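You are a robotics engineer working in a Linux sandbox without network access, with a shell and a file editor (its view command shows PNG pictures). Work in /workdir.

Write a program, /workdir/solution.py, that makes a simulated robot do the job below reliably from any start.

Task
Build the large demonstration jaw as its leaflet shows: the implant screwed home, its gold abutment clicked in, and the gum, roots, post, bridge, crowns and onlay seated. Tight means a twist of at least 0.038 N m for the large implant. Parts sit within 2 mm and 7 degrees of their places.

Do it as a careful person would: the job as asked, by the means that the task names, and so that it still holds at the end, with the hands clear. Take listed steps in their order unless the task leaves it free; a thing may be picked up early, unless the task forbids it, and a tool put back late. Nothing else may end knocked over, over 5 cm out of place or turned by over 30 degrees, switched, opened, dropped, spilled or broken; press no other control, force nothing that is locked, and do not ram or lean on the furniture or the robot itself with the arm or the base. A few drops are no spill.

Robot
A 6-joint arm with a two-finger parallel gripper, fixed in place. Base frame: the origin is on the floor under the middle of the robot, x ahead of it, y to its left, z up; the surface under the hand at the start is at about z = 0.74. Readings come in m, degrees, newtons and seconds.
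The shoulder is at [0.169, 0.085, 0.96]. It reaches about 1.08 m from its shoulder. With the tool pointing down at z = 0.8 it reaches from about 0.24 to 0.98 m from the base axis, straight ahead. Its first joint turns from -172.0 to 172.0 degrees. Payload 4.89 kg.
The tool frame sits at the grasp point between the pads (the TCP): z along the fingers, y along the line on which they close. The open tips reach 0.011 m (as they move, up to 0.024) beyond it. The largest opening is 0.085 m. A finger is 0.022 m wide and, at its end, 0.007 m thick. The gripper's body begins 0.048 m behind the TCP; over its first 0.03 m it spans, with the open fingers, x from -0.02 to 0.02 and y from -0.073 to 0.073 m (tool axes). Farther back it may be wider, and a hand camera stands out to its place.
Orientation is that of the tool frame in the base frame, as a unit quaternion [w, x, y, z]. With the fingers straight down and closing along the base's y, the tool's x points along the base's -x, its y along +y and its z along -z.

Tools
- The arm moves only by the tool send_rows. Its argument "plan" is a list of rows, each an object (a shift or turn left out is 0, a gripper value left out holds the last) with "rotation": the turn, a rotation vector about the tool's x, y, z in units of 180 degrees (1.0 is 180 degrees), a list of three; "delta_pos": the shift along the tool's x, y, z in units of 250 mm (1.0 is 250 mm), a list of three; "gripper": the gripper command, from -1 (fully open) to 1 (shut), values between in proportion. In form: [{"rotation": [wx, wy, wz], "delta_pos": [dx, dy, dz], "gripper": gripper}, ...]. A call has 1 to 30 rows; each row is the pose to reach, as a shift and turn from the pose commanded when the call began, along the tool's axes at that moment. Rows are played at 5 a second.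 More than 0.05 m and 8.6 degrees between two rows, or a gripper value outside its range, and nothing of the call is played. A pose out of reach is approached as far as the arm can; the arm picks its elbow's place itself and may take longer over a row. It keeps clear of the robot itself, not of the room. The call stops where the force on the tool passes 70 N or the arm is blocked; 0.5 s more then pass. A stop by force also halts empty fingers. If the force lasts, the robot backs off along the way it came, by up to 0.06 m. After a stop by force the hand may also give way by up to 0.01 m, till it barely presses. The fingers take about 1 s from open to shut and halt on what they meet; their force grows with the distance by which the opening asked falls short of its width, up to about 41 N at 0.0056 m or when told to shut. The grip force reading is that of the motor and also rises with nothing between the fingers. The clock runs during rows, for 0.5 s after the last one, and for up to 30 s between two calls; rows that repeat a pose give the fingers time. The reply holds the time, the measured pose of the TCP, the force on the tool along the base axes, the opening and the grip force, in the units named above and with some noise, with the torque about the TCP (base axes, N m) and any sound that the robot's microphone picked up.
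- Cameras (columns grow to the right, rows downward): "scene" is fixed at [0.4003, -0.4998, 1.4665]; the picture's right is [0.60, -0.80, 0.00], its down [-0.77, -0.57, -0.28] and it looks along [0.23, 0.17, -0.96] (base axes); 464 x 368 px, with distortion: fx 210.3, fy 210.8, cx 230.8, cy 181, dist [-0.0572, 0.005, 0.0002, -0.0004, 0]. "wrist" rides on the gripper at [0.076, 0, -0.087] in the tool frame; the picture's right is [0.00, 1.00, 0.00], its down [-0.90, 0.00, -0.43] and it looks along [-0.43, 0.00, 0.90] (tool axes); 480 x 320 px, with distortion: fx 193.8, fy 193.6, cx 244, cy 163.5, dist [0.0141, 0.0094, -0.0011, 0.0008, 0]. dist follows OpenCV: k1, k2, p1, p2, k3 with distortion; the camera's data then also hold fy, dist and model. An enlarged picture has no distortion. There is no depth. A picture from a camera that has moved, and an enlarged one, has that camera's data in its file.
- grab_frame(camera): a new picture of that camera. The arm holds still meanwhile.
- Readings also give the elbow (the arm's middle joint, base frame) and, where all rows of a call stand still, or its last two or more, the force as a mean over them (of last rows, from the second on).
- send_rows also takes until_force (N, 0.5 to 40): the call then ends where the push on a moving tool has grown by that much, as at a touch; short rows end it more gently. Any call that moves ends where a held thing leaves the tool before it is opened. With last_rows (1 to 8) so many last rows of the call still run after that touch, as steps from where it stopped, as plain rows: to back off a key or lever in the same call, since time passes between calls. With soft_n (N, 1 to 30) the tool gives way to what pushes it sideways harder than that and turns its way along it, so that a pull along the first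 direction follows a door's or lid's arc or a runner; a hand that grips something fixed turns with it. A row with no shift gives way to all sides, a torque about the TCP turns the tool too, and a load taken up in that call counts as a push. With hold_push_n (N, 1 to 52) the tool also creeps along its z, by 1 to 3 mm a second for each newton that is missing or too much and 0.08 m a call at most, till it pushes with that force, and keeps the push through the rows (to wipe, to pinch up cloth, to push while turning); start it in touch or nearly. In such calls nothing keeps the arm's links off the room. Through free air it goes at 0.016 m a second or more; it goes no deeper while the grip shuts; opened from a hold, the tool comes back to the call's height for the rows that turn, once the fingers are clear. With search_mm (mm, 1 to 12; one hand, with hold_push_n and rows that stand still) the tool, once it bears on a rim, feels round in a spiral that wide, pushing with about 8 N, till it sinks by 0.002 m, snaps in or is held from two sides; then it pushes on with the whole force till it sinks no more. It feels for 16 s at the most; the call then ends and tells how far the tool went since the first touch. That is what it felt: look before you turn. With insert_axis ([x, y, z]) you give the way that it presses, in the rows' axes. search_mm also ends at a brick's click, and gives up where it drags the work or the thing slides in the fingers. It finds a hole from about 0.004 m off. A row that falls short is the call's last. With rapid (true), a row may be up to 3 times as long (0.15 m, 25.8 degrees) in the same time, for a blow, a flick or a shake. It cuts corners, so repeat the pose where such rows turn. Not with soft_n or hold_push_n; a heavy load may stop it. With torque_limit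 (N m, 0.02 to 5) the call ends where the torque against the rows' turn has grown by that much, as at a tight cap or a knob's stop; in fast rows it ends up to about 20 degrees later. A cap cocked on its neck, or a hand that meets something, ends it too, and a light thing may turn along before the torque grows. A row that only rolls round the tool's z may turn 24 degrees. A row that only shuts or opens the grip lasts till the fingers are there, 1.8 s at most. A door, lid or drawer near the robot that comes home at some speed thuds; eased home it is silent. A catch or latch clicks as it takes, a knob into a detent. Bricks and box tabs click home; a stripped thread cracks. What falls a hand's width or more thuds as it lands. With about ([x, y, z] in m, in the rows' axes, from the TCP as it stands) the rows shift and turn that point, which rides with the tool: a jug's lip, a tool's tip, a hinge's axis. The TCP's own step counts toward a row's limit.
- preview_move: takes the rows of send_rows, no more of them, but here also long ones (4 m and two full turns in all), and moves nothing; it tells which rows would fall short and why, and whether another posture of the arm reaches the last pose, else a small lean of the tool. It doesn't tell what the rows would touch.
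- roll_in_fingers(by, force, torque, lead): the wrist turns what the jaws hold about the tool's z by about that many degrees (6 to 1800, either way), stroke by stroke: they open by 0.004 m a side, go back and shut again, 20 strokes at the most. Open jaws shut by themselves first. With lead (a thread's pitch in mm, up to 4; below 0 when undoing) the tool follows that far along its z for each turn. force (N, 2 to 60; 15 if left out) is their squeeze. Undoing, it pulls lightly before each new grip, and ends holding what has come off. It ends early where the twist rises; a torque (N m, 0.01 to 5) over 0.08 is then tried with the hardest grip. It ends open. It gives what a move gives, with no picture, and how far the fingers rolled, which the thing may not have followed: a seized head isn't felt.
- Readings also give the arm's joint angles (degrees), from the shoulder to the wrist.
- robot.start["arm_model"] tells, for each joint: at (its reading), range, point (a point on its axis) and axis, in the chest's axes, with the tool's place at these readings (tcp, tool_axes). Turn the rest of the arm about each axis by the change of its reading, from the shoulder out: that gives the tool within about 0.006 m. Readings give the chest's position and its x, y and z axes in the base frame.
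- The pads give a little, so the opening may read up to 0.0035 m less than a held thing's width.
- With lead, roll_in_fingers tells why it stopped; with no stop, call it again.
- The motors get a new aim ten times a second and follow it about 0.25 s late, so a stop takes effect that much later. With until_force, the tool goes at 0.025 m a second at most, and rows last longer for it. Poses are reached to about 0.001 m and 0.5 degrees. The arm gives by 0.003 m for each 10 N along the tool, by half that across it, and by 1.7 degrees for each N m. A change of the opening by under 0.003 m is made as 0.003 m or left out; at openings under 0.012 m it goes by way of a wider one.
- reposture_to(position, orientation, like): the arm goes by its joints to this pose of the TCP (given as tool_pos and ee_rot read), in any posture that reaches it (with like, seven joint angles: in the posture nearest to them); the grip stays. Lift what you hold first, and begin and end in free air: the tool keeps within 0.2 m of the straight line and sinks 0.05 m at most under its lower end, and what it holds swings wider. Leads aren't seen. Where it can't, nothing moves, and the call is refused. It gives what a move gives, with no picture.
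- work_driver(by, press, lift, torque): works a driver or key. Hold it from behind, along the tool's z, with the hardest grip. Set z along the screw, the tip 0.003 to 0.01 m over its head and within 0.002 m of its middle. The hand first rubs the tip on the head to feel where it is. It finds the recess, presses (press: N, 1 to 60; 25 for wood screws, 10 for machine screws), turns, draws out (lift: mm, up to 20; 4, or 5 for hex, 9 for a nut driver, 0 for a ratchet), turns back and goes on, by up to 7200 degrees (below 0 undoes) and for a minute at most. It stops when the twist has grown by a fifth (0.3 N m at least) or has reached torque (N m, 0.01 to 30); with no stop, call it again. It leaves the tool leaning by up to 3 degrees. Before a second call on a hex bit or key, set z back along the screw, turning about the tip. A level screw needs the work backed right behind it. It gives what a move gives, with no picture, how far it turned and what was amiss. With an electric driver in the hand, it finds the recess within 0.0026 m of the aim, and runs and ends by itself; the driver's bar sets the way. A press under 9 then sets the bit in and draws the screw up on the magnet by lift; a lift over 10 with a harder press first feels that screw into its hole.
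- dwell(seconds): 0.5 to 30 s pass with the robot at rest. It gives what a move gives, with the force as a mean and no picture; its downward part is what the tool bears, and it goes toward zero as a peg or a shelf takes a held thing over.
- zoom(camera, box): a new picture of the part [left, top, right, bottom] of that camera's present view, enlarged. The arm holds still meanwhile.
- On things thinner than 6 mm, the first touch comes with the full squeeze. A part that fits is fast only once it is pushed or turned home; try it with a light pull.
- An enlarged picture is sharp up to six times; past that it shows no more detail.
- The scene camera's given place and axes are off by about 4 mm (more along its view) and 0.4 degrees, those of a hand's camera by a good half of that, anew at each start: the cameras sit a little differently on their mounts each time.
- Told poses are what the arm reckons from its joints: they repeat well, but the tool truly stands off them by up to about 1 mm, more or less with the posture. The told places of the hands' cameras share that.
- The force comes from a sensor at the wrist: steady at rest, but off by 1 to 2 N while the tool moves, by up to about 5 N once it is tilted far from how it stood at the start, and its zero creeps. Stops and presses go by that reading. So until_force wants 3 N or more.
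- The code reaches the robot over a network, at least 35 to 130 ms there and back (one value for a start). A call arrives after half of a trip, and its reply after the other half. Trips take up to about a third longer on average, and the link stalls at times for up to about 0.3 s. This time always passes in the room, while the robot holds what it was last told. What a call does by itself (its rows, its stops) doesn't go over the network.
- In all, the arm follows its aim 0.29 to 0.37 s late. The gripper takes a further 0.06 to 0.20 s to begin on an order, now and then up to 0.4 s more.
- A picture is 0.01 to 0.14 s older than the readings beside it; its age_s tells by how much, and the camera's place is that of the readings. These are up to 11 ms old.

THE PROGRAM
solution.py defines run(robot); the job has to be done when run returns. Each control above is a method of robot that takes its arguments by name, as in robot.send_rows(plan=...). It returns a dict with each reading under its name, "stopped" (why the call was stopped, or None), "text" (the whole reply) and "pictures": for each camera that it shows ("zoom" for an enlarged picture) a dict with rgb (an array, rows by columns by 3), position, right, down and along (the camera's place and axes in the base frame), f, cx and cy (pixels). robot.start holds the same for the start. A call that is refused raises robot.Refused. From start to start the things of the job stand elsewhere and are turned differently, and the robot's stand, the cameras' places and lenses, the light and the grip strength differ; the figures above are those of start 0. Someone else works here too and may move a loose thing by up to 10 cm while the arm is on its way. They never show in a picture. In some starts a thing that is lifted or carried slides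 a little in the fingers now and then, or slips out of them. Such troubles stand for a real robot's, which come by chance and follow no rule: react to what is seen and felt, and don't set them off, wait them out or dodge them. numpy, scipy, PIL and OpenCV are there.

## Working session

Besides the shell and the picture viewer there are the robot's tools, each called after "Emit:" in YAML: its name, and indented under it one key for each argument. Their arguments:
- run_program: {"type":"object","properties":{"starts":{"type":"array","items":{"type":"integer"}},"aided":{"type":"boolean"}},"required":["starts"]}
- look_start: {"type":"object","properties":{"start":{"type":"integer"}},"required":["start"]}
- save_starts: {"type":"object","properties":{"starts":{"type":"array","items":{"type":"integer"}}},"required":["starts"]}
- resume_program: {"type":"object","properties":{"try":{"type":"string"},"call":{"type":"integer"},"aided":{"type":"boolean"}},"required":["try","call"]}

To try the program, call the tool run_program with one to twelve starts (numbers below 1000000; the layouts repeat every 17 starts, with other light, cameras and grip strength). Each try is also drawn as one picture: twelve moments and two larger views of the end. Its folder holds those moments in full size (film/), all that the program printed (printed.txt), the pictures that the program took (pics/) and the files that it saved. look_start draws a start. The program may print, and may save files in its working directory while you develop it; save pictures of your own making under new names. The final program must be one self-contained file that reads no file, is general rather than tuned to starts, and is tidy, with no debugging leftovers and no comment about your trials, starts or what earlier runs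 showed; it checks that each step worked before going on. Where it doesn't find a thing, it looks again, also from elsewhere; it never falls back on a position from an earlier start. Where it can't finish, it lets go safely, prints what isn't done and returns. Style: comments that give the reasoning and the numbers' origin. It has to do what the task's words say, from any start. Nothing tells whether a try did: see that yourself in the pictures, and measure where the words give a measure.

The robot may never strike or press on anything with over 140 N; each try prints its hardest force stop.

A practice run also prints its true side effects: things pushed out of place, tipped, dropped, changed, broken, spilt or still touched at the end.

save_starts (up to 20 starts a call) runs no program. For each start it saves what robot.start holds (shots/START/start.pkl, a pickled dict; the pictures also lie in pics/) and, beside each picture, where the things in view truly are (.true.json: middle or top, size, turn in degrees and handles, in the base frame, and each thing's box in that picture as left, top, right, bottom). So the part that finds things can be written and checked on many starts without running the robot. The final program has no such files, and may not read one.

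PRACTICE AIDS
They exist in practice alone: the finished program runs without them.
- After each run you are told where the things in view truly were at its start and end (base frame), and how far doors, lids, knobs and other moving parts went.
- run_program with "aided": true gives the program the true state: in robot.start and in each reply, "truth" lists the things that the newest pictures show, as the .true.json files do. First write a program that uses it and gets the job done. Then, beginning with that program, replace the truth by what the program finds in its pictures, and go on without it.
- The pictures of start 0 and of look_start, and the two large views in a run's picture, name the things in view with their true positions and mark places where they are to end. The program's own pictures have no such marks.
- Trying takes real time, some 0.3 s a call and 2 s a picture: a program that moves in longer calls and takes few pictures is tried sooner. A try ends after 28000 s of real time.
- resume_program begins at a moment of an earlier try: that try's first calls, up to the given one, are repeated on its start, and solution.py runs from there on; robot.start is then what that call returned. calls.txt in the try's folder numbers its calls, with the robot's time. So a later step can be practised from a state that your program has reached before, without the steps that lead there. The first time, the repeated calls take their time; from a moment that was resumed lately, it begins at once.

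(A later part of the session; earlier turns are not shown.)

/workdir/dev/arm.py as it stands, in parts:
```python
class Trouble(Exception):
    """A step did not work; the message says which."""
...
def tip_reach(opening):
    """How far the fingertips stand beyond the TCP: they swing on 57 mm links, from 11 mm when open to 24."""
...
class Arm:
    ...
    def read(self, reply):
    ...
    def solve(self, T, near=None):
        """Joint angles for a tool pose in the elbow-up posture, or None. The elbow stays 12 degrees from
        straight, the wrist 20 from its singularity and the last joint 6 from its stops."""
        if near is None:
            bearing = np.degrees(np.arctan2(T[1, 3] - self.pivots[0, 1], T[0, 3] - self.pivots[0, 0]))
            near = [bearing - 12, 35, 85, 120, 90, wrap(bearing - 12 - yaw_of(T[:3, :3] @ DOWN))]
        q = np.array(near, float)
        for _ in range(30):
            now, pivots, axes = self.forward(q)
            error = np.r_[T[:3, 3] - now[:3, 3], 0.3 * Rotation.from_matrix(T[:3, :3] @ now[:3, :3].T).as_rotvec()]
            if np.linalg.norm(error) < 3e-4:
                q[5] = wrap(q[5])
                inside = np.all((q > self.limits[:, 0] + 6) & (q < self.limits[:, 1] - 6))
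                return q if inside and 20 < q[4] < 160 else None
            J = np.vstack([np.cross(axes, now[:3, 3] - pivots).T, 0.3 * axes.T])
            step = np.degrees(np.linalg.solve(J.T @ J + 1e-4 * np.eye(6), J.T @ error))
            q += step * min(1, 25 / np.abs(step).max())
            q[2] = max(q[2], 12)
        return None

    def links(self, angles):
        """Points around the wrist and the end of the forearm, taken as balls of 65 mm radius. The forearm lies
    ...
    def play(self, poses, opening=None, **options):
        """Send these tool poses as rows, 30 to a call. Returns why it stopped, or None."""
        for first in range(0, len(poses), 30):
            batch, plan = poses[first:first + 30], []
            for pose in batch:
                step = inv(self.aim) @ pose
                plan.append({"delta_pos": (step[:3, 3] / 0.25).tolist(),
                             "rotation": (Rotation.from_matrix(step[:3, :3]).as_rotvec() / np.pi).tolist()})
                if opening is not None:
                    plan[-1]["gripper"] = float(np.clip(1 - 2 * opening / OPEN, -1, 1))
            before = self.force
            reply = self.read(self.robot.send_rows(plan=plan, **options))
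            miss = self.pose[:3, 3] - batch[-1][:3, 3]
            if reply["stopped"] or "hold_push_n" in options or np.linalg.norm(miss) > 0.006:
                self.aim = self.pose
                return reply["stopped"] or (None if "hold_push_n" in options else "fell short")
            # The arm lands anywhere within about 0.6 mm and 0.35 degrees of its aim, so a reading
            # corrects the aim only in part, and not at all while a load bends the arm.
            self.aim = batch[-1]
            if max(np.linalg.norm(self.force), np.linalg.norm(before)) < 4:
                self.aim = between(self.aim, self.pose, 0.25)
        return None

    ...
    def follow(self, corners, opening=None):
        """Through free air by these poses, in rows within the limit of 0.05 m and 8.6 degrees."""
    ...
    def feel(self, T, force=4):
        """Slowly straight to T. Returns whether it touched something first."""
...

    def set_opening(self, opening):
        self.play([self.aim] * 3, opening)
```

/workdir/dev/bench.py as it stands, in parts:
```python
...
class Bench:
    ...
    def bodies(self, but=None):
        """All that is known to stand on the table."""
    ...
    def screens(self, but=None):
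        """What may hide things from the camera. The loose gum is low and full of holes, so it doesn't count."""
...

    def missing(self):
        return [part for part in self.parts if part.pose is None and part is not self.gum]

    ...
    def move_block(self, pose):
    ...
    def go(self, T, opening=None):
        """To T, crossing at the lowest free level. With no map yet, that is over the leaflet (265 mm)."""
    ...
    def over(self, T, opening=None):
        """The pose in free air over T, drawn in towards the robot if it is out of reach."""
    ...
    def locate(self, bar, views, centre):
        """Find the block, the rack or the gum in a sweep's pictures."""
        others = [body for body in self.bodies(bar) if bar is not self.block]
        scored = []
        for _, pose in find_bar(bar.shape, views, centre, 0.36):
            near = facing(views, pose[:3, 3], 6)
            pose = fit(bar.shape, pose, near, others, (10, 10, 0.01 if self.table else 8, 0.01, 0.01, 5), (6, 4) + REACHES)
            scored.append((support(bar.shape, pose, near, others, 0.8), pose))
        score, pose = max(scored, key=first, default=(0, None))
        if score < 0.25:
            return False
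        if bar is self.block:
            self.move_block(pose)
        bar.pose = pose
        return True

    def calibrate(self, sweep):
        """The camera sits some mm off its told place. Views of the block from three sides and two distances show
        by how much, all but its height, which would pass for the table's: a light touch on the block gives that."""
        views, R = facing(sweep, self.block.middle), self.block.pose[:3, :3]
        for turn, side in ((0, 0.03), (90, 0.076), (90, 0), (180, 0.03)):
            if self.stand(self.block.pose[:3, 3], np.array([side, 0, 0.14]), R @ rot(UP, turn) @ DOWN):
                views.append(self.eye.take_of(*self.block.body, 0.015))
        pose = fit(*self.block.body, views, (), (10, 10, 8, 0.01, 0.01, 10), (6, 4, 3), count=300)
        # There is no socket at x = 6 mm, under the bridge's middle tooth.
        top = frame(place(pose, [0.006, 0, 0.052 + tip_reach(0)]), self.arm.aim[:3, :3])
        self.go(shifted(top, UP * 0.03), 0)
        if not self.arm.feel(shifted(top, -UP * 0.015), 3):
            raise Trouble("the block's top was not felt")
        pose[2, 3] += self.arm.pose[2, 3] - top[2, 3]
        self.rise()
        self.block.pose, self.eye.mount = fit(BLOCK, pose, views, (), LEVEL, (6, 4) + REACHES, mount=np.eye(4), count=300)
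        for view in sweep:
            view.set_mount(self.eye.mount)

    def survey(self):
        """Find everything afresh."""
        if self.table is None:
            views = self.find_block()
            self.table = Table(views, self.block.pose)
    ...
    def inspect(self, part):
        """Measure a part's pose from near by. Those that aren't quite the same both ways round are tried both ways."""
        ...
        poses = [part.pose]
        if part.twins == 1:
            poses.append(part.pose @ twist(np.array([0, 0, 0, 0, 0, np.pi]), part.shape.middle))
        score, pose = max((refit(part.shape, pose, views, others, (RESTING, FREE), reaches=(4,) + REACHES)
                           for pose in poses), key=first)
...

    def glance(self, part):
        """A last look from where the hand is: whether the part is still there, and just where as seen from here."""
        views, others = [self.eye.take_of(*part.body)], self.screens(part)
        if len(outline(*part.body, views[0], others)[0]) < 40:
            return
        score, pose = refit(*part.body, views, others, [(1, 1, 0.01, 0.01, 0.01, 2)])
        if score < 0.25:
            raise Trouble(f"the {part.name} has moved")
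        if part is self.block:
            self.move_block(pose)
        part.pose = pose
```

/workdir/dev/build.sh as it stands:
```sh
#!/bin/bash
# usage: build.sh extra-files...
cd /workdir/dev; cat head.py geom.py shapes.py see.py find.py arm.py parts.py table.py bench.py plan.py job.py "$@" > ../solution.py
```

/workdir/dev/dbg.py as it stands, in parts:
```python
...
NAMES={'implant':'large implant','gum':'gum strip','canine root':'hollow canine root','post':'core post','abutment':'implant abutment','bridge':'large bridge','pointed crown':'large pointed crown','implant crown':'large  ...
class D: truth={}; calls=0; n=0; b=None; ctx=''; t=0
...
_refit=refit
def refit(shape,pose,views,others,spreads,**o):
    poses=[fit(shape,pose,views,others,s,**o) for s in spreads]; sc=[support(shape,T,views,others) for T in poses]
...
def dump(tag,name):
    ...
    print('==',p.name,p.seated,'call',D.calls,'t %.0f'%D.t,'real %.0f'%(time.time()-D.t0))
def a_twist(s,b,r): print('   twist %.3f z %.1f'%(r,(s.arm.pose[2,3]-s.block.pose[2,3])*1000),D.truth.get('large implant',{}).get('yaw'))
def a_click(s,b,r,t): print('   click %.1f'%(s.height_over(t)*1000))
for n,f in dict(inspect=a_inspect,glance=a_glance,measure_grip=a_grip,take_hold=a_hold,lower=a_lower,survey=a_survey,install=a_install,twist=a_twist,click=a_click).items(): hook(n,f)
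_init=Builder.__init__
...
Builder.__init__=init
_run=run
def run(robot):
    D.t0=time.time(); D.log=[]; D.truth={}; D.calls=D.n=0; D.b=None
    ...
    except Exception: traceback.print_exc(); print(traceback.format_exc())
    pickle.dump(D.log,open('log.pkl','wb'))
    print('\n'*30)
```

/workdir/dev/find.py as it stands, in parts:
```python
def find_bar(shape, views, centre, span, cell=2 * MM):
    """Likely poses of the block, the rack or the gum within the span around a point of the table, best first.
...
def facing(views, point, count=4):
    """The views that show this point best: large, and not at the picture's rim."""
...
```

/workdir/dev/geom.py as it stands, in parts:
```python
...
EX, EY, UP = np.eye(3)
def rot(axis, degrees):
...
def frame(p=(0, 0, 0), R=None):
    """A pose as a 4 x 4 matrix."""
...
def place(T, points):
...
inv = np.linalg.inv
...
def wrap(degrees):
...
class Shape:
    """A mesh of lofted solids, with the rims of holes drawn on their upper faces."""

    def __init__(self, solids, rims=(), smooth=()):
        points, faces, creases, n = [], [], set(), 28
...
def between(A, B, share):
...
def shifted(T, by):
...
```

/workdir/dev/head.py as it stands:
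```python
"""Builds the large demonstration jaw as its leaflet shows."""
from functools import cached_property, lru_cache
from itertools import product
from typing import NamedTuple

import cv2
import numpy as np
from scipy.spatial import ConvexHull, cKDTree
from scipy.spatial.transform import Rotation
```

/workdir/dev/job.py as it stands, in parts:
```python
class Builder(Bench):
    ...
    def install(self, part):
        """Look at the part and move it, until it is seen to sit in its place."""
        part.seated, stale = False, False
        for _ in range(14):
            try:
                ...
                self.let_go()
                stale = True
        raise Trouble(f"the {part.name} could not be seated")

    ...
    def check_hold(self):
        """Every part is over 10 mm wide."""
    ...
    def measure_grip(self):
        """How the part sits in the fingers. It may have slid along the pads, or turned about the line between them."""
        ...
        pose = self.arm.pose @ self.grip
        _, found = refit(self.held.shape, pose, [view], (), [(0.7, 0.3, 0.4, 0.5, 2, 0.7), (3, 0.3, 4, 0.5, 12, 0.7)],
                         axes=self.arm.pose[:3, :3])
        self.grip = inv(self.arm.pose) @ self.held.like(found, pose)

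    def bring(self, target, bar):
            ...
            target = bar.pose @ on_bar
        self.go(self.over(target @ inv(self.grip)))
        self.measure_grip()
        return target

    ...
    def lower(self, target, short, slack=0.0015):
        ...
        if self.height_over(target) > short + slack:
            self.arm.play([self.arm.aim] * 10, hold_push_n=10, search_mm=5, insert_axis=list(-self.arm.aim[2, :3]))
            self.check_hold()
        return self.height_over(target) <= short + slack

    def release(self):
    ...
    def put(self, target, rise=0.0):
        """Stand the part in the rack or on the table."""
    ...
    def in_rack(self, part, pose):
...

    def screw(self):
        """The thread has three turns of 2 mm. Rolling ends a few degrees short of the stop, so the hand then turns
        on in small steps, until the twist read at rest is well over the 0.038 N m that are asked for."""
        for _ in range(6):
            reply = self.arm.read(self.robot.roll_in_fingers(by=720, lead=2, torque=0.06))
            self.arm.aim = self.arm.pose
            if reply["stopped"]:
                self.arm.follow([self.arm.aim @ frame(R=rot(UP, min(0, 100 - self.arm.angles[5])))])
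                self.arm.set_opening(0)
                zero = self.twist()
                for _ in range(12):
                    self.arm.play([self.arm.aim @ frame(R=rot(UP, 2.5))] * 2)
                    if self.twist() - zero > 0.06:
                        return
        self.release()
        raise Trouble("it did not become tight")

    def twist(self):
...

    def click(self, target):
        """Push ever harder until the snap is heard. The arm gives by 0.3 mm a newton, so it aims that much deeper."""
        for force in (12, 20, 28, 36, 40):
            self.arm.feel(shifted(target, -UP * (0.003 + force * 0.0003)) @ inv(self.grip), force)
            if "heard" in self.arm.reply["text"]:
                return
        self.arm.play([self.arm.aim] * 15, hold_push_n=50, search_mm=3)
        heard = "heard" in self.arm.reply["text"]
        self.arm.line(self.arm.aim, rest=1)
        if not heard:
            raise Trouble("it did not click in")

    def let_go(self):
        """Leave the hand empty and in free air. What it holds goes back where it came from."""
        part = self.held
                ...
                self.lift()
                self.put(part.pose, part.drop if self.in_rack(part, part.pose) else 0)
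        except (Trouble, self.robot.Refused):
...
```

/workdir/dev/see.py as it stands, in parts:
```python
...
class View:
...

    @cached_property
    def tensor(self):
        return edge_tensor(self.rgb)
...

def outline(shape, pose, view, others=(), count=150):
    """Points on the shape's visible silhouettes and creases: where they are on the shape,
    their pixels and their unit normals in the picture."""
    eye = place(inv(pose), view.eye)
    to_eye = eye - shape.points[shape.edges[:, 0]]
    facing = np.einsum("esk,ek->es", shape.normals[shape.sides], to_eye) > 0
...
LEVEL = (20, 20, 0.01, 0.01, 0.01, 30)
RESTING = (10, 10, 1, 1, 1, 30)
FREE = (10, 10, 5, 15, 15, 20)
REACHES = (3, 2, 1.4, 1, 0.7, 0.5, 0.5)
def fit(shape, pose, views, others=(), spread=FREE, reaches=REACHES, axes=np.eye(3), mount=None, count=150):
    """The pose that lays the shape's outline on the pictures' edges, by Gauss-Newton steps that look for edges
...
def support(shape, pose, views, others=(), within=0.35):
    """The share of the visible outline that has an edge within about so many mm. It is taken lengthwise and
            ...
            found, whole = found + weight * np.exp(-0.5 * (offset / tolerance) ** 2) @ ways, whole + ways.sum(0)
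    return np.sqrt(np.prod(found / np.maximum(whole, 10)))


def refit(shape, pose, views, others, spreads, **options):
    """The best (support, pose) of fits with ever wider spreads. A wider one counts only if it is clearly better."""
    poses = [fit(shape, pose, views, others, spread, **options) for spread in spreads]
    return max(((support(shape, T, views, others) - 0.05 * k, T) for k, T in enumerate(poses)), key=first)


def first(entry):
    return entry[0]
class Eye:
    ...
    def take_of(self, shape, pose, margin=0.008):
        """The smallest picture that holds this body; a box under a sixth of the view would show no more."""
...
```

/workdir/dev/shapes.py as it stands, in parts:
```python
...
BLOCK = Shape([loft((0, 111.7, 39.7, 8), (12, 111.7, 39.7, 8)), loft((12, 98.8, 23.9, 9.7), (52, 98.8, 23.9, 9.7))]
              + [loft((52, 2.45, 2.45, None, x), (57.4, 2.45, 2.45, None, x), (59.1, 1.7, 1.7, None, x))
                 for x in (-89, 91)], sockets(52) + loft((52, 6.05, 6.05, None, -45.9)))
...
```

```bash
cd /workdir/dev; cat > ed.py <<'EOF'
def sub(f,a,b):
    f='/workdir/dev/'+f; s=open(f).read(); assert s.count(a)==1,(f,a,s.count(a)); open(f,'w').write(s.replace(a,b))
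def cut(f,a,b,new):
    f='/workdir/dev/'+f; s=open(f).read(); i=s.index(a); j=s.index(b,i) if b else len(s); open(f,'w').write(s[:i]+new+s[j:])
EOF
python3 - <<'EOF'
from ed import *
sub('head.py','from functools','from copy import copy\nfrom functools')
sub('geom.py','''    @cached_property
    def cloud(self):''','''    def joined(self, bodies):
        """This shape and these bodies, (shape, pose) each, as one rigid shape whose outline can be fitted."""
        whole = copy(self)
        whole.samples = 500
        for shape, pose in bodies:
            points, faces = len(whole.points), len(whole.faces)
            whole.points = np.vstack([whole.points, place(pose, shape.points)])
            whole.faces = np.vstack([whole.faces, shape.faces + points])
            whole.edges = np.vstack([whole.edges, shape.edges + points])
            whole.sides = np.vstack([whole.sides, np.where(shape.sides < 0, -1, shape.sides + faces)])
            whole.normals = np.vstack([whole.normals[:-1], shape.normals @ pose[:3, :3].T])
            whole.sharp = np.r_[whole.sharp, shape.sharp]
        return whole

    @cached_property
    def cloud(self):''')
sub('geom.py','''upper faces."""
''','''upper faces."""
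    samples = 150  # of its outline
''')
s=open('see.py').read().replace('count=150','count=None'); open('see.py','w').write(s)
sub('see.py','''    eye = place(inv(pose), view.eye)
''','''    eye, count = place(inv(pose), view.eye), count or shape.samples
''')
sub('see.py','''    return np.sqrt(np.prod(found / np.maximum(whole, 10)))''','''    overall = found.sum() / max(whole.sum(), 1)
    return np.sqrt(np.prod((found + 4 * overall) / (whole + 4))) * min(1, whole.sum() / 40)''')
cut('bench.py','    def glance(self, part):',None,'''    def glance(self, part):
        """A last look from where the hand is: whether the part is still there, and just where as seen from here.
        The block is seen together with what sits in it."""
        shape, views, others = part.shape, [self.eye.take_of(*part.body)], self.screens(part)
        if part is self.block:
            shape = BLOCK.joined([(other.shape, inv(part.pose) @ other.pose) for other in self.parts if other.seated])
        if len(outline(shape, part.pose, views[0], others)[0]) < 40:
            return
        score, pose = refit(shape, part.pose, views, others, [(1, 1, 0.01, 0.01, 0.01, 2)])
        if score < 0.25:
            raise Trouble(f"the {part.name} has moved")
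        if part is self.block:
            self.move_block(pose)
        part.pose = pose
''')
cut('bench.py','''        pose = fit(*self.block.body, views, (), (10, 10, 8''','''        for view in sweep:''','''        pose = fit(*self.block.body, views, (), (10, 10, 8, 0.01, 0.01, 10), (6, 4, 3), count=300)
        self.block.pose, self.eye.mount = fit(BLOCK, pose, views, (), LEVEL, (6, 4) + REACHES, mount=np.eye(4), count=300)
        if min(support(*self.block.body, [view]) for view in views) < 0.25:
            raise Trouble("the block has moved")
        # There is no socket at x = 6 mm, under the bridge's middle tooth.
        pose = self.block.pose
        top = frame(place(pose, [0.006, 0, 0.052 + tip_reach(0)]), self.arm.aim[:3, :3])
        self.go(shifted(top, UP * 0.03), 0)
        touched = self.arm.feel(shifted(top, -UP * 0.015), 3)
        pose = shifted(pose, UP * (self.arm.pose[2, 3] - top[2, 3]))
        self.arm.follow([shifted(top, UP * 0.06)])
        self.glance(self.block)
        if not touched:
            raise Trouble("the block's top was not felt")
        self.block.pose, self.eye.mount = fit(BLOCK, pose, views, (), LEVEL, (6, 4) + REACHES, mount=np.eye(4), count=300)
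''')
cut('job.py','    def screw(self):','    def click(','''    def screw(self):
        """The thread has three turns of 2 mm. Rolling lets go a few degrees short of the stop, so the hand then
        turns on until the twist is 0.07 N m, well over the 0.038 asked for, and 6 degrees more. That can't strip
        the thread: the pads slip first."""
        for degrees in (1200, 200, 200, 200):
            reply = self.arm.read(self.robot.roll_in_fingers(by=degrees, lead=2, torque=0.06, force=35))
            self.arm.aim = self.arm.pose
            if reply["stopped"]:
                self.arm.follow([self.arm.aim @ frame(R=rot(UP, min(0, 120 - self.arm.angles[5])))])
                self.arm.set_opening(0)
                if self.arm.play([self.arm.aim @ frame(R=rot(UP, turn)) for turn in range(1, 31)], torque_limit=0.07):
                    self.arm.play([self.arm.aim @ frame(R=rot(UP, turn)) for turn in (2, 4, 6, 6)])
                    return
        self.release()
        raise Trouble("it did not become tight")

''')
sub('job.py','self.put(part.pose, part.drop if self.in_rack(part, part.pose) else 0)','self.put(part.pose)')
sub('job.py','''        self.go(self.over(target @ inv(self.grip)))
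        self.measure_grip()''','''        if bar is None or self.held is self.gum:
            self.go(self.over(target @ inv(self.grip)))
        self.measure_grip()''')
cut('dbg.py','def a_twist','def a_click','')
sub('dbg.py','twist=a_twist,','')
sub('dbg.py',"    pickle.dump(D.log","    summary()\n    pickle.dump(D.log")
sub('dbg.py',"_run=run\n","""def summary():
    T=D.truth; b=T.get(NAMES['block'])
    if b:
        B=frame([*b['centre'][:2],.7405],rot(UP,b['yaw']))
        for p in D.b.parts:
            t=T.get(NAMES.get(p.name,p.name))
            if t: print('END',p.name,(place(inv(B),t['centre'])-place(p.seat,p.shape.middle))*1000,wrap(t['yaw']-b['yaw']),t['tilt'])
_run=run
""")
sub('dbg.py',"    print('\\n'*30)\n","    print(' '*3000)\n")
EOF
./build.sh dbg.py; cd ..; python3 -c "import solution"
```

```text
(no output)
```

Emit:
run_program:
  starts: [1,3]
  aided: true

```text
start 1: the program ran to its end; ended at 781 s after 468 calls; force stops 0; side effects: none; picture: runs/023_start1/film.png
truly, at the start (base frame, m): demonstration jaw block middle [0.622, -0.376, 0.769], turned -86.0 degrees; gum strip middle [0.728, -0.429, 0.745], turned -91.0 degrees; hollow canine root middle [0.498, -0.189, 0.763], turned 23.0 degrees; premolar root middle [0.457, -0.476, 0.769], turned -151.0 degrees; molar root middle [0.46, -0.275, 0.769], turned 153.0 degrees; drilled molar middle [0.748, -0.19, 0.769], turned 82.0 degrees; core post middle [0.52, -0.308, 0.776], turned -90.0 degrees; molar onlay middle [0.519, -0.59, 0.779], turned -90.0 degrees; large bridge middle [0.578, -0.156, 0.753], turned -67.0 degrees; large pointed crown middle [0.457, -0.393, 0.756], turned -59.0 degrees; large implant crown middle [0.635, -0.59, 0.753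], turned 47.0 degrees; large implant middle [0.76, -0.276, 0.747], turned 92.0 degrees; implant abutment middle [0.52, -0.496, 0.779], turned -90.0 degrees; root rack middle [0.52, -0.425, 0.758], turned -90.0 degrees; address label middle [0.722, -0.095, 0.815], turned -90.0 degrees; label feeder middle [0.756, -0.095, 0.777], turned -90.0 degrees
truly, at the end (base frame, m): demonstration jaw block middle [0.62, -0.439, 0.769], turned -85.0 degrees; gum strip middle [0.62, -0.439, 0.797], turned -85.0 degrees; hollow canine root middle [0.614, -0.37, 0.784], turned -85.0 degrees; drilled molar middle [0.626, -0.507, 0.79], turned -85.0 degrees; molar onlay middle [0.627, -0.507, 0.823], turned -85.0 degrees; large bridge middle [0.621, -0.449, 0.82], turned -84.0 degrees; large pointed crown middle [0.614, -0.369, 0.822], turned -85.0 degrees; large implant crown middle [0.617, -0.393, 0.821], turned -85.0 degrees; root rack middle [0.52, -0.425, 0.758], turned -90.0 degrees; address label middle [0.722, -0.095, 0.815], turned -90.0 degrees; label feeder middle [0.756, -0.095, 0.777], turned -90.0 degrees; demonstration jaw leaflet middle [0.98, -0.401, 0.873], turned -81.0 degrees
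truly, parts that move: blue mailer right front ear turns from 90 (shut) to 0 (open) degrees: -0 at the start, -0 to -0 on the way, -0 at the end; blue mailer front wall turns from 90 (shut) to 0 (open) degrees: 0 at the start, 0 to 0 on the way, 0 at the end; blue mailer right outer wall turns from 90 (shut) to 0 (open) degrees: -0 at the start, -0 to -0 on the way, -0 at the end; blue mailer right inner wall turns from 90 (shut) to 0 (open) degrees: 0 at the start, 0 to 0 on the way, 0 at the end; blue mailer right wall top turns from 90 (shut) to 0 (open) degrees: 0 at the start, 0 to 0 on the way, 0 at the end; blue mailer right back ear turns from 90 (shut) to 0 (open) degrees: 0 at the start, 0 to 0 on the way, 0 at the end; blue mailer right lid wing turns from 90 (shut) to 0 (open) degrees: 0 at the start, 0 to 0 on the way, 0 at the end; blue mailer lid turns from 90 (shut) to 0 (open) degrees: -0 at the start, -0 to -0 on the way, -0 at the end

start 3: the program ran to its end; ended at 1325 s after 810 calls; force stops 0; side effects: none; picture: runs/023_start3/film.png
truly, at the start (base frame, m): demonstration jaw block middle [0.494, -0.52, 0.769], turned -94.0 degrees; gum strip middle [0.585, -0.525, 0.745], turned -90.0 degrees; hollow canine root middle [0.302, -0.54, 0.763], turned 174.0 degrees; premolar root middle [0.468, -0.702, 0.769], turned 140.0 degrees; molar root middle [0.304, -0.491, 0.769], turned 176.0 degrees; drilled molar middle [0.48, -0.275, 0.769], turned 10.0 degrees; core post middle [0.379, -0.404, 0.776], turned -91.0 degrees; molar onlay middle [0.371, -0.685, 0.779], turned -91.0 degrees; large bridge middle [0.544, -0.341, 0.753], turned 175.0 degrees; large pointed crown middle [0.544, -0.697, 0.756], turned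 67.0 degrees; large implant crown middle [0.651, -0.625, 0.753], turned 101.0 degrees; large implant middle [0.299, -0.675, 0.747], turned 67.0 degrees; implant abutment middle [0.374, -0.592, 0.779], turned -91.0 degrees; address label middle [0.572, -0.195, 0.815], turned -90.0 degrees; blue mailer right inner wall middle [0.43, -0.137, 0.741], turned to 0.0 degrees (shut 90.0, open 0.0); label feeder middle [0.606, -0.195, 0.777], turned -90.0 degrees
truly, at the end (base frame, m): demonstration jaw block middle [0.494, -0.52, 0.769], turned -94.0 degrees; gum strip middle [0.494, -0.52, 0.797], turned -94.0 degrees; hollow canine root middle [0.498, -0.45, 0.784], turned 86.0 degrees; premolar root middle [0.495, -0.498, 0.79], turned -94.0 degrees; molar root middle [0.492, -0.555, 0.79], turned -95.0 degrees; drilled molar middle [0.489, -0.588, 0.79], turned -95.0 degrees; core post middle [0.498, -0.45, 0.807], turned -95.0 degrees; molar onlay middle [0.371, -0.685, 0.779], turned -91.0 degrees; large bridge middle [0.544, -0.341, 0.753], turned 175.0 degrees; large pointed crown middle [0.544, -0.697, 0.756], turned 67.0 degrees; large implant crown middle [0.651, -0.625, 0.753], turned 101.0 degrees; large implant middle [0.497, -0.474, 0.786], turned 89.0 degrees; implant abutment middle [0.497, -0.474, 0.81], turned -94.0 degrees; root rack middle [0.375, -0.521, 0.758], turned -91.0 degrees; demonstration jaw leaflet middle [0.818, -0.468, 0.873], turned -92.0 degrees; label feeder middle [0.606, -0.195, 0.777], turned -90.0 degrees
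truly, parts that move: blue mailer right inner wall turns from 90 (shut) to 0 (open) degrees: 0 at the start, 0 to 0 on the way, 0 at the end; blue mailer right front ear turns from 90 (shut) to 0 (open) degrees: -0 at the start, -0 to -0 on the way, -0 at the end; blue mailer right outer wall turns from 90 (shut) to 0 (open) degrees: -0 at the start, -0 to -0 on the way, -0 at the end; blue mailer right wall top turns from 90 (shut) to 0 (open) degrees: 0 at the start, 0 to 0 on the way, 0 at the end; blue mailer right back ear turns from 90 (shut) to 0 (open) degrees: 0 at the start, 0 to 0 on the way, 0 at the end
```

```bash
cd /workdir; grep -v -E "^  (glance|hold)|^$|^ *$" runs/023_start1/printed.txt | cut -c1-170 | tail -n +1 | grep -v "^==" | head -70; echo; grep -v -E "^  (glance|hold)|^ *$" runs/023_start3/printed.txt | cut -c1-170 | grep -n -E "##|survey|^[a-z]" | head -30
```

```text
   ## MOVED demonstration jaw block [ -2. -63.   0.] tilt 0 call 46
survey 49 mount [ 0.1 -1.5 -0.7] [('implant', 'MISSING'), ('gum', 'MISSING'), ('canine root', 'MISSING'), ('premolar root', 'MISSING'), ('molar root', 'MISSING'), ('drill
implant: the block has moved
survey 99 mount [ 0.  -1.6 -0.1] []
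 inspect implant ['61/61'] [-150.1  154.5    6.6] err [ 0.4  0.4 -0.2] yaw 149 tilt 84/85 call 106
  in hand ['67/67'] [ 0.2 -0.1  0.1] [ 0.1  0.1 -0.2] err [ 0.3 -0.6  0.3] yaw 176 tilt 1/1
  lower True [ 0.4 -0.   9. ] short 8.0 [0.7 1.1 0.4] call 119
 inspect implant ['80/80'] [-46.2 -96.   29.5] err [ 0.7 -0.4  0.7] yaw 177 tilt 0/0 call 127
  in hand ['84/86'] [ 0.2 -0.1  0.1] [0.4 0.4 0. ] err [ 0.3 -0.8  0.5] yaw 177 tilt 1/1
  lower True [-0.3  0.2  6. ] short 0.0 [ 0.3 -0.1 -0.1] call 139
   ## 141 roll_in_fingers the twist at the wrist rose to the torque asked for [] []
   ## 144 send_rows stopped in row 4: the torque grew by the amount asked; the commanded pose is now the measured one [] []
 inspect implant ['75/75'] seat [-0.2 -0.2  0.4] 0.3 err [ 0.1 -0.7  0.1] yaw 177 tilt 0/0 call 153
 inspect gum ['72/72', '37/37'] [ -0.3 108.1   4.7] err [ 0.1 -0.3 -0.1] yaw -1 tilt 0/0 call 159
  in hand ['70/70'] [-0.1 -0.2  0.1] [0.  0.3 0.2] err [-0.4 -0.6  0.7] yaw -0 tilt 1/1
  lower True [-0.  -0.3 -0.3] short 0.0 [0.3 0.3 0.1] call 172
 inspect gum ['66/66', '35/35'] seat [-0.3 -0.1  0.5] 0.5 err [ 0.  -0.5  0.3] yaw 0 tilt 0/1 call 180
 inspect canine root ['78/78'] [-260.1  -98.9   23.1] err [ 0.  -0.7  0.3] yaw -0 tilt 0/0 call 186
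  in hand ['79/80'] [ 0.1 -0.2  0.1] [ 0.5  0.2 -0. ] err [ 0.3 -0.9  0.4] yaw -1 tilt 1/1
  lower True [-0.1 -0.3  5.8] short 6.2 [ 0.  -0.5  0.4] call 199
 inspect canine root ['75/75'] seat [ 0.2 -0.2  0. ] 0.4 err [-0.4 -0.4  0.2] yaw 1 tilt 0/0 call 207
 inspect premolar root ['72/72'] [  21.8 -165.9   29.8] err [-0.2 -0.6  1. ] yaw 179 tilt 0/0 call 213
  in hand ['73/74'] [-0.1  0.1  0.2] [-0.3 -0.1 -0. ] err [ 0.1 -0.3  0.6] yaw 180 tilt 0/0
  lower True [-0.  -0.1  5.2] short 5.2 [-0.3 -0.3  0.3] call 225
 inspect premolar root ['65/65'] seat [ 0.3 -0.2 -0.3] 0.4 err [ 0.4 -1.   0.5] yaw -180 tilt 0/0 call 233
 inspect molar root ['60/61'] [-177.7 -144.1   29.6] err [ 0.8 -0.9  0.8] yaw 0 tilt 0/0 call 239
  in hand ['61/61'] [-0.3 -0.1 -0. ] [ 0.3 -0.1  0. ] err [ 0.4 -1.2  0.3] yaw 0 tilt 1/1
  lower True [-0.2  0.1  4.6] short 5.1 [0.2 0.2 0.2] call 251
 inspect molar root ['64/64'] seat [-0.1  0.2  0. ] 0.7 err [-0.  -1.   0.9] yaw -0 tilt 0/0 call 259
 inspect drilled molar ['63/63', '47/48'] [-237.1  150.1   29.7] err [-0.2  0.2  0.9] yaw 1 tilt 0/0 call 266
  in hand ['68/67'] [ 0.2 -0.   0. ] [0.1 0.1 0. ] err [-0.1 -0.6  0.3] yaw 1 tilt 0/0
  lower True [0.  0.2 0.3] short 0.0 [-0.2  0.1  0.7] call 280
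 inspect drilled molar ['66/66', '47/46'] seat [-0.   0.4  0.1] 0.9 err [-0.3 -1.3  0.9] yaw 1 tilt 0/0 call 288
 inspect post ['69/69'] [-140.1  -87.6   36.1] err [ 0.1 -0.3  0.3] yaw 0 tilt 0/0 call 294
  in hand ['82/83'] [ 0.3 -0.2 -0. ] [-0.   0.1 -0. ] err [ 0.8 -0.6 -0.3] yaw 1 tilt 0/0
  lower True [ 0.1  0.4 -0.1] short 0.0 [0.7 0.  1.5] call 306
 inspect post ['70/70'] seat [0.6 0.3 0. ] 0.9 err [ 0.3 -0.2  0.4] yaw 1 tilt 0/0 call 314
 inspect abutment ['81/80'] [  47.4 -105.4   39.2] err [-0.1 -0.3  0.4] yaw 0 tilt 0/0 call 320
  in hand ['92/93'] [-0.1  0.  -0. ] [-0.  -0.5  0. ] err [-0.3 -1.  -0. ] yaw 0 tilt 0/1
  lower True [0.3 0.1 0.6] short 0.0 [0.3 0.1 2. ] call 332
   ## 334 send_rows stopped in row 4: the force on the tool changed by as much as was asked; the commanded pose now lies on the row's line, as far along as the tool got [
   click -0.4
 inspect abutment ['84/83'] seat [-0.1  0.1 -0.6] 0.3 err [ 0.2 -0.8  0.5] yaw 0 tilt 0/0 call 342
 inspect bridge ['67/68', '23/25'] [-286.4  -14.5   12.3] err [ 0.7  0.1 -0.5] yaw -0 tilt 0/0 call 348
  in hand ['64/63'] [ 0.  -0.   0.1] [-0.   0.3  0.1] err [ 0.2 -0.7 -0.5] yaw -1 tilt 0/0
  lower True [ 0.1 -0.  -0.1] short 0.0 [-0.5 -0.2  0.8] call 361
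 inspect bridge ['65/65', '19/20'] seat [ 0.2 -0.1  0.1] 0.2 err [ 0.2 -0.3 -0.3] yaw -1 tilt 0/0 call 369
 inspect pointed crown ['67/69', '44/47'] [ -60.3 -158.    15.7] err [ 0.3 -1.2 -0.1] yaw 1 tilt 0/2 call 375
  in hand ['69/70'] [ 0.   0.3 -0. ] [-0.1  0.4  0. ] err [ 0.3 -0.6  0.2] yaw 0 tilt 2/0
  lower True [ 0.5  0.  -0. ] short 0.0 [-0.3  0.5  0.8] call 388
 inspect pointed crown ['71/71', '46/48'] seat [ 0.4 -0.7 -0.3] 1.5 err [-0.  -1.3  0.7] yaw 2 tilt 0/0 call 396
 inspect implant crown ['79/79', '53/54'] [151.7   1.3  13.3] err [ 0.1 -0.5  0.5] yaw 1 tilt 0/0 call 403
  in hand ['68/68'] [-0.1  0.   0. ] [0.  0.7 0.1] err [-0.4 -0.2  0.1] yaw 0 tilt 0/0
  lower True [-0.2  0.7  0.4] short 0.0 [0.4 0.  1. ] call 415
 inspect implant crown ['82/81', '56/58'] seat [-0.2  0.5  0.7] 0.9 err [-0.3 -0.6  0.9] yaw 1 tilt 0/1 call 423
 inspect onlay ['67/69', '44/46'] [ 141.1 -114.    39.6] err [ 0.6 -0.5  0.8] yaw 1 tilt 0/1 call 429
  in hand ['68/73'] [-0.9 -0.1  1.4] [-0.1 -6.3  0.2] err [ 0.5 -1.3 -0.4] yaw 1 tilt 1/7
  lower True [ 0.6 -0.2  0. ] short 0.0 [-0.5 -0.5  0.1] call 441
 inspect onlay ['72/73', '47/45'] seat [-0.1 -0.3  0.1] 2.0 err [-0.2 -1.   0.6] yaw 2 tilt 0/1 call 449
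 inspect bridge ['63/63', '20/18'] seat [ 0.3 -0.4 -0.2] 0.5 err [ 0.4 -0.3 -0.6] yaw -1 tilt 0/0 call 455
 inspect pointed crown ['71/71', '44/45'] seat [ 0.7 -1.3 -0.5] 0.9 err [-0.  -1.5  0.5] yaw 1 tilt 0/1 call 461
 inspect implant crown ['77/76', '56/56'] seat [-0.   0.3  0.2] 1.3 err [-0.1 -0.7  0.3] yaw -1 tilt 0/1 call 467
The jaw is built.
END implant [-0.3  0.   0. ] -177.0 0
END gum [ 0.  -0.  -0.1] 0.0 0
END canine root [ 0.7  0.  -0.5] 0.0 0
END premolar root [ 0.  -0.1 -1.1] -180.0 0
END molar root [ 0.7  0.8 -1.1] 0.0 0
END drilled molar [-0.6  0.4 -1. ] 0.0 0
END post [ 0.7  0.  -0.7] 0.0 0

1:survey 49 mount [-0.3 -0.7 -0.3] []
8:   ## 90 roll_in_fingers the twist at the wrist rose to the torque asked for [] []
9:   ## 93 send_rows stopped in row 9: the torque grew by the amount asked; the commanded pose is now the measured one [] []
45:   ## 283 send_rows None ['heard: snap'] []
47:abutment: the arm was stopped on its way (fell short)
48:survey 322 mount [-0.3 -0.7 -0.3] [('implant', 'err [ -6.  -93.1  -0.3] yaw -3 tilt 0/1'), ('canine root', 'err [  -8.4 -140.4    0.5] yaw -0 tilt 0/0'), ('premolar root'
50:abutment: the abutment is not where it was thought to be
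51:survey 365 mount [-0.3 -0.7 -0.3] [('implant', 'err [ -6.1 -93.3  -0.3] yaw -3 tilt 0/1'), ('canine root', 'err [  -8.5 -140.7    0.5] yaw -0 tilt 0/0'), ('premolar root'
53:abutment: there is no way to take hold of the abutment
54:survey 408 mount [-0.3 -0.7 -0.3] [('abutment', 'MISSING')]
55:abutment: it was not found
56:survey 445 mount [-0.3 -0.7 -0.3] [('implant', 'err [ -5.9 -92.8  -0.3] yaw -3 tilt 0/1'), ('canine root', 'err [  -8.3 -140.2    0.5] yaw -0 tilt 0/0'), ('premolar root'
58:abutment: there is no way to take hold of the abutment
59:survey 488 mount [-0.3 -0.7 -0.3] [('abutment', 'MISSING')]
60:abutment: it was not found
61:survey 525 mount [-0.3 -0.7 -0.3] [('abutment', 'err [15.4 43.9 -7. ] yaw 95 tilt 0/0')]
63:abutment: the abutment is not where it was thought to be
64:survey 568 mount [-0.3 -0.7 -0.3] [('implant', 'err [ -5.9 -93.   -0.3] yaw -3 tilt 0/1'), ('canine root', 'err [  -8.3 -140.4    0.5] yaw -0 tilt 0/0'), ('premolar root'
65:abutment: it was not found
66:survey 605 mount [-0.3 -0.7 -0.3] [('implant', 'err [ -5.9 -93.1  -0.3] yaw -3 tilt 0/1'), ('canine root', 'err [  -8.3 -140.4    0.5] yaw -0 tilt 0/0'), ('premolar root'
67:abutment: it was not found
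68:survey 642 mount [-0.3 -0.7 -0.3] [('implant', 'err [ -6.  -93.2  -0.3] yaw -3 tilt 0/1'), ('canine root', 'err [  -8.4 -140.6    0.5] yaw -0 tilt 0/0'), ('premolar root'
69:abutment: it was not found
70:survey 679 mount [-0.3 -0.7 -0.3] [('implant', 'err [ -6.  -92.9  -0.3] yaw -3 tilt 0/1'), ('canine root', 'err [  -8.4 -140.3    0.5] yaw -0 tilt 0/0'), ('premolar root'
72:abutment: the abutment is not where it was thought to be
73:survey 722 mount [-0.3 -0.7 -0.3] [('abutment', 'MISSING')]
74:abutment: it was not found
75:survey 759 mount [-0.3 -0.7 -0.3] [('abutment', 'err [-121.5  -22.6  -23.6] yaw 88 tilt 0/0')]
77:abutment: the abutment is not where it was thought to be
78:survey 802 mount [-0.3 -0.7 -0.3] [('implant', 'err [ -6.1 -92.9  -0.3] yaw -3 tilt 0/1'), ('canine root', 'err [  -8.5 -140.3    0.5] yaw -0 tilt 0/0'), ('premolar root'
```

```bash
cd /workdir; grep -v -E "^ *$" runs/023_start3/printed.txt | cut -c1-220 | grep -n -A12 "inspect abutment" | head -24; sed -n 278,290p runs/023_start3/calls.txt | tr '\n' ';'; grep -E "glance" runs/023_start[13]/printed.txt | awk -F"'" '{print $2}' | sort -n | tr '\n' ' '; grep -E "in hand" runs/023_start3/printed.txt | cut -c1-120
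```

```text
67: inspect abutment ['82/82'] [  79.3 -115.3   39.6] err [-0.4 -0.   0.7] yaw -1 tilt 0/0 call 267
68-  glance abutment ['87'] [0.  0.1 0. ] 0.05
69-  hold 10.8 of 10.7 lean 0 call 272
70-  glance block ['64'] [-0.2 -0.1 -0. ] 0.05
71-  in hand ['92/94'] [-0.5  0.3 -0.1] [ 0.1 -0.6 -0. ] err [ 0.2 -0.5  0.7] yaw 0 tilt 1/1
72-  lower True [0.1 0.  1.1] short 0.0 [-0.6  0.2  1. ] call 279
73-   ## 283 send_rows None ['heard: snap'] []
74-   click -3.3
75-abutment: the arm was stopped on its way (fell short)
76-survey 322 mount [-0.3 -0.7 -0.3] [('implant', 'err [ -6.  -93.1  -0.3] yaw -3 tilt 0/1'), ('canine root', 'err [  -8.4 -140.4    0.5] yaw -0 tilt 0/0'), ('premolar root', 'err [ -2.6 -44.5   0.6] yaw -180 tilt 0/0'), ('
77: inspect abutment ['29/32'] LOST
78-abutment: the abutment is not where it was thought to be
79-survey 365 mount [-0.3 -0.7 -0.3] [('implant', 'err [ -6.1 -93.3  -0.3] yaw -3 tilt 0/1'), ('canine root', 'err [  -8.5 -140.7    0.5] yaw -0 tilt 0/0'), ('premolar root', 'err [ -2.6 -44.8   0.6] yaw -180 tilt 0/0'), ('
80: inspect abutment ['34/59'] [13.  -1.1 54.4] err [ -1.1 -34.  -15.5] yaw 175 tilt 0/108 call 371
81-abutment: there is no way to take hold of the abutment
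82-survey 408 mount [-0.3 -0.7 -0.3] [('abutment', 'MISSING')]
83-abutment: it was not found
84-survey 445 mount [-0.3 -0.7 -0.3] [('implant', 'err [ -5.9 -92.8  -0.3] yaw -3 tilt 0/1'), ('canine root', 'err [  -8.3 -140.2    0.5] yaw -0 tilt 0/0'), ('premolar root', 'err [ -2.4 -44.2   0.6] yaw -180 tilt 0/0'), ('
85: inspect abutment ['37/50'] [12.7 -1.  54. ] err [ -1.  -33.7 -15.9] yaw 179 tilt 0/109 call 451
86-abutment: there is no way to take hold of the abutment
87-survey 488 mount [-0.3 -0.7 -0.3] [('abutment', 'MISSING')]
88-abutment: it was not found
89-survey 525 mount [-0.3 -0.7 -0.3] [('abutment', 'err [15.4 43.9 -7. ] yaw 95 tilt 0/0')]
90: inspect abutment ['14/17'] LOST
278 498.7 s send_rows;279 501.3 s send_rows;280 502.6 s send_rows;281 504.1 s send_rows;282 505.7 s send_rows;283 507.4 s send_rows;284 509.8 s send_rows;285 510.9 s send_rows;286 512.0 s send_rows;287 515.3 s send_rows;288 515.4 s zoom;289 515.5 s zoom;290 517.6 s send_rows;10 43 43 53 54 56 57 58 59 59 59 60 61 61 62 63 63 63 63 64 65 66 66 67 67 67 68 68 70 71 71 72 72 72 73 74 74 74 75 75 76 77 77 78 84 86 87   in hand ['71/72'] [-0.2  0.1  0.2] [ 0.  -0.4 -0. ] err [-0.1  0.3 -0.1] yaw 177 tilt 1/0
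  in hand ['85/84'] [-0.1  0.1  0.1] [ 0.3 -0.3 -0. ] err [ 0.2 -0.2 -0. ] yaw 177 tilt 1/1
  in hand ['75/75'] [ 0.  -0.   0.1] [-0.   0.2  0.2] err [0.1 0.  0.2] yaw 0 tilt 1/0
  in hand ['71/79'] [-0.2  0.2  2.6] [0.1 0.1 0. ] err [ 0.2 -0.9 -0.5] yaw -180 tilt 0/0
  in hand ['70/71'] [-0.4  0.1  0. ] [ 0.7 -0.3  0. ] err [ 0.1 -0.4  0.6] yaw -0 tilt 1/1
  in hand ['64/63'] [-0.3  0.2 -0. ] [-0.   0.1  0. ] err [-0.1 -0.5  0.1] yaw -0 tilt 1/1
  in hand ['59/59'] [0.5 0.3 0.2] [-0.3 -1.3  0. ] err [ 0.1 -0.3  0.4] yaw 0 tilt 2/2
  in hand ['81/82'] [-0.   0.1 -0.1] [ 0.  -0.3  0. ] err [ 0.6 -0.2  0.9] yaw 1 tilt 1/1
  in hand ['92/94'] [-0.5  0.3 -0.1] [ 0.1 -0.6 -0. ] err [ 0.2 -0.5  0.7] yaw 0 tilt 1/1
```

```bash
cd /workdir/dev; python3 - <<'EOF'
from ed import *
cut('arm.py','''            miss = self.pose[:3, 3] - batch[-1][:3, 3]''','''        return None

    def line(''','''            if reply["stopped"] or "hold_push_n" in options:
                self.aim = self.pose
                return reply["stopped"]
            # The arm lands anywhere within about 0.6 mm and 0.35 degrees of its aim, so a reading
            # corrects the aim only in part, and not at all while a load bends the arm.
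            self.aim = batch[-1]
            if max(np.linalg.norm(self.force), np.linalg.norm(before)) < 4:
                if np.linalg.norm((self.pose - self.aim)[:3, 3]) > 0.006:
                    self.aim = self.pose
                    return "it fell short"
                self.aim = between(self.aim, self.pose, 0.25)
''')
sub('arm.py','''    def set_opening(self''','''    def relax(self):
        """Take the load off: the arm gives by 0.3 mm a newton, so its aim may lie far from where it is."""
        for _ in range(3):
            if np.linalg.norm(self.force) > 3:
                self.line(shifted(self.aim, self.force * [0.5, 0.5, 1] * 0.0003), rest=2)
        if np.linalg.norm(self.force) < 4:
            self.aim = self.pose

    def set_opening(self''')
cut('see.py','def refit(','def first(','''def refit(shape, pose, views, others, spreads, **options):
    """The best (support, pose) of fits with these spreads, each with the handicap that a freer fit has to make up."""
    poses = [(fit(shape, pose, views, others, spread, **options), handicap) for spread, handicap in spreads.items()]
    return max(((support(shape, T, views, others) - handicap, T) for T, handicap in poses), key=first)


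''')
sub('bench.py','(RESTING, FREE), reaches','{RESTING: 0, FREE: 0.05}, reaches')
sub('bench.py','[(1, 1, 0.01, 0.01, 0.01, 2)])','{(1, 1, 0.01, 0.01, 0.01, 2): 0})')
sub('bench.py','''        """A last look from where the hand is: whether the part is still there, and just where as seen from here.
        The block is seen together with what sits in it."""
        shape, views, others = part.shape, [self.eye.take_of(*part.body)], self.screens(part)
        if part is self.block:
            shape = BLOCK.joined([(other.shape, inv(part.pose) @ other.pose) for other in self.parts if other.seated])
''','''        """A last look from where the hand is: whether the part is still there, and just where as seen from here."""
        shape, views, others = self.looks(part), [self.eye.take_of(*part.body)], self.screens(part)
''')
sub('bench.py','''    def missing(self):''','''    def looks(self, part):
        """The part's shape; for the block, together with what sits in it."""
        inside = [other for other in self.parts if other.seated and part is self.block]
        return part.shape.joined([(other.shape, inv(part.pose) @ other.pose) for other in inside]) if inside else part.shape

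    def missing(self):''')
cut('bench.py','''        others = [body for body in self.bodies(bar) if bar is not self.block]''','''        score, pose = max(scored''','''        shape, others = self.looks(bar), [body for body in self.bodies(bar) if bar is not self.block]
        scored = []
        for _, pose in find_bar(bar.shape, views, centre, 0.36):
            near = facing(views, pose[:3, 3], 6)
            for turn in (0, 180):
                T = fit(shape, pose @ frame(R=rot(UP, turn)), near, others,
                        (10, 10, 0.01 if self.table else 8, 0.01, 0.01, 5), (6, 4) + REACHES)
                scored.append((support(shape, T, near, others, 0.8), T))
''')
cut('job.py','''        _, found = refit(self.held.shape''','''        self.grip = inv(self.arm.pose) @ self.held.like''','''        spreads = {(0.7, 0.3, 0.4, 0.5, 2, 0.7): 0, (0.5, 0.3, 4, 0.5, 2, 0.7): 0.03, (3, 0.3, 4, 0.5, 12, 0.7): 0.12}
        _, found = refit(self.held.shape, pose, [view], (), spreads, axes=self.arm.pose[:3, :3])
''')
cut('job.py','    def click(','    def let_go(','''    def click(self, target):
        """Push ever harder until the snap is heard. The arm gives by 0.3 mm a newton, so it aims that much deeper."""
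        for force in (12, 20, 28, 36, 44, 52):
            if force <= 40:
                self.arm.feel(shifted(target, -UP * (0.006 + force * 0.0003)) @ inv(self.grip), force)
            else:
                self.arm.play([self.arm.aim] * 15, hold_push_n=force)
            heard = "snap" in self.arm.reply["text"]
            self.arm.relax()
            if heard:
                return
        raise Trouble("it did not click in")

''')
sub('job.py','''insert_axis=list(-self.arm.aim[2, :3]))
            self.check_hold()''','''insert_axis=list(-self.arm.aim[2, :3]))
            self.arm.relax()
            self.check_hold()''')
sub('job.py','''        part.seated, stale = False, False
        for _ in range(14):''','''        part.seated, stale, troubles = False, False, 0
        for _ in range(16):''')
sub('job.py','''                stale = True
''','''                stale, troubles = True, troubles + 1
                if troubles == 6:
                    break
''')
EOF
./build.sh dbg.py; cd ..; python3 -c "import solution"; grep END runs/023_start1/printed.txt | tail -5
cat > dev/rep.sh <<'EOF'
#!/bin/bash
# short report of runs/NNN_*
for d in /workdir/runs/$1_*; do echo "--- $(basename $d) $(grep -c . $d/calls.txt) calls $(grep '^==' $d/printed.txt | tail -1)"; grep -E "^ *## |^[a-zA-Z]|Error|False|LOST" $d/printed.txt | grep -v -E "^END|twist at the wrist|torque grew|^==|^survey [0-9]+ mount \[[^]]*\] \[\]|heard: snap" | cut -c1-${2:-200} | head -${3:-14}; done
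EOF
chmod +x dev/rep.sh
```

```text
END abutment [-0.3  0.  -1.4] 0.0 0
END bridge [ 0.4 -0.1  0.1] 1.0 0
END pointed crown [-0.3 -0.9 -1.3] 0.0 0
END implant crown [-0.2  0.8 -0.4] 0.0 0
END onlay [-0.6  0.9 -0.8] 0.0 0
```

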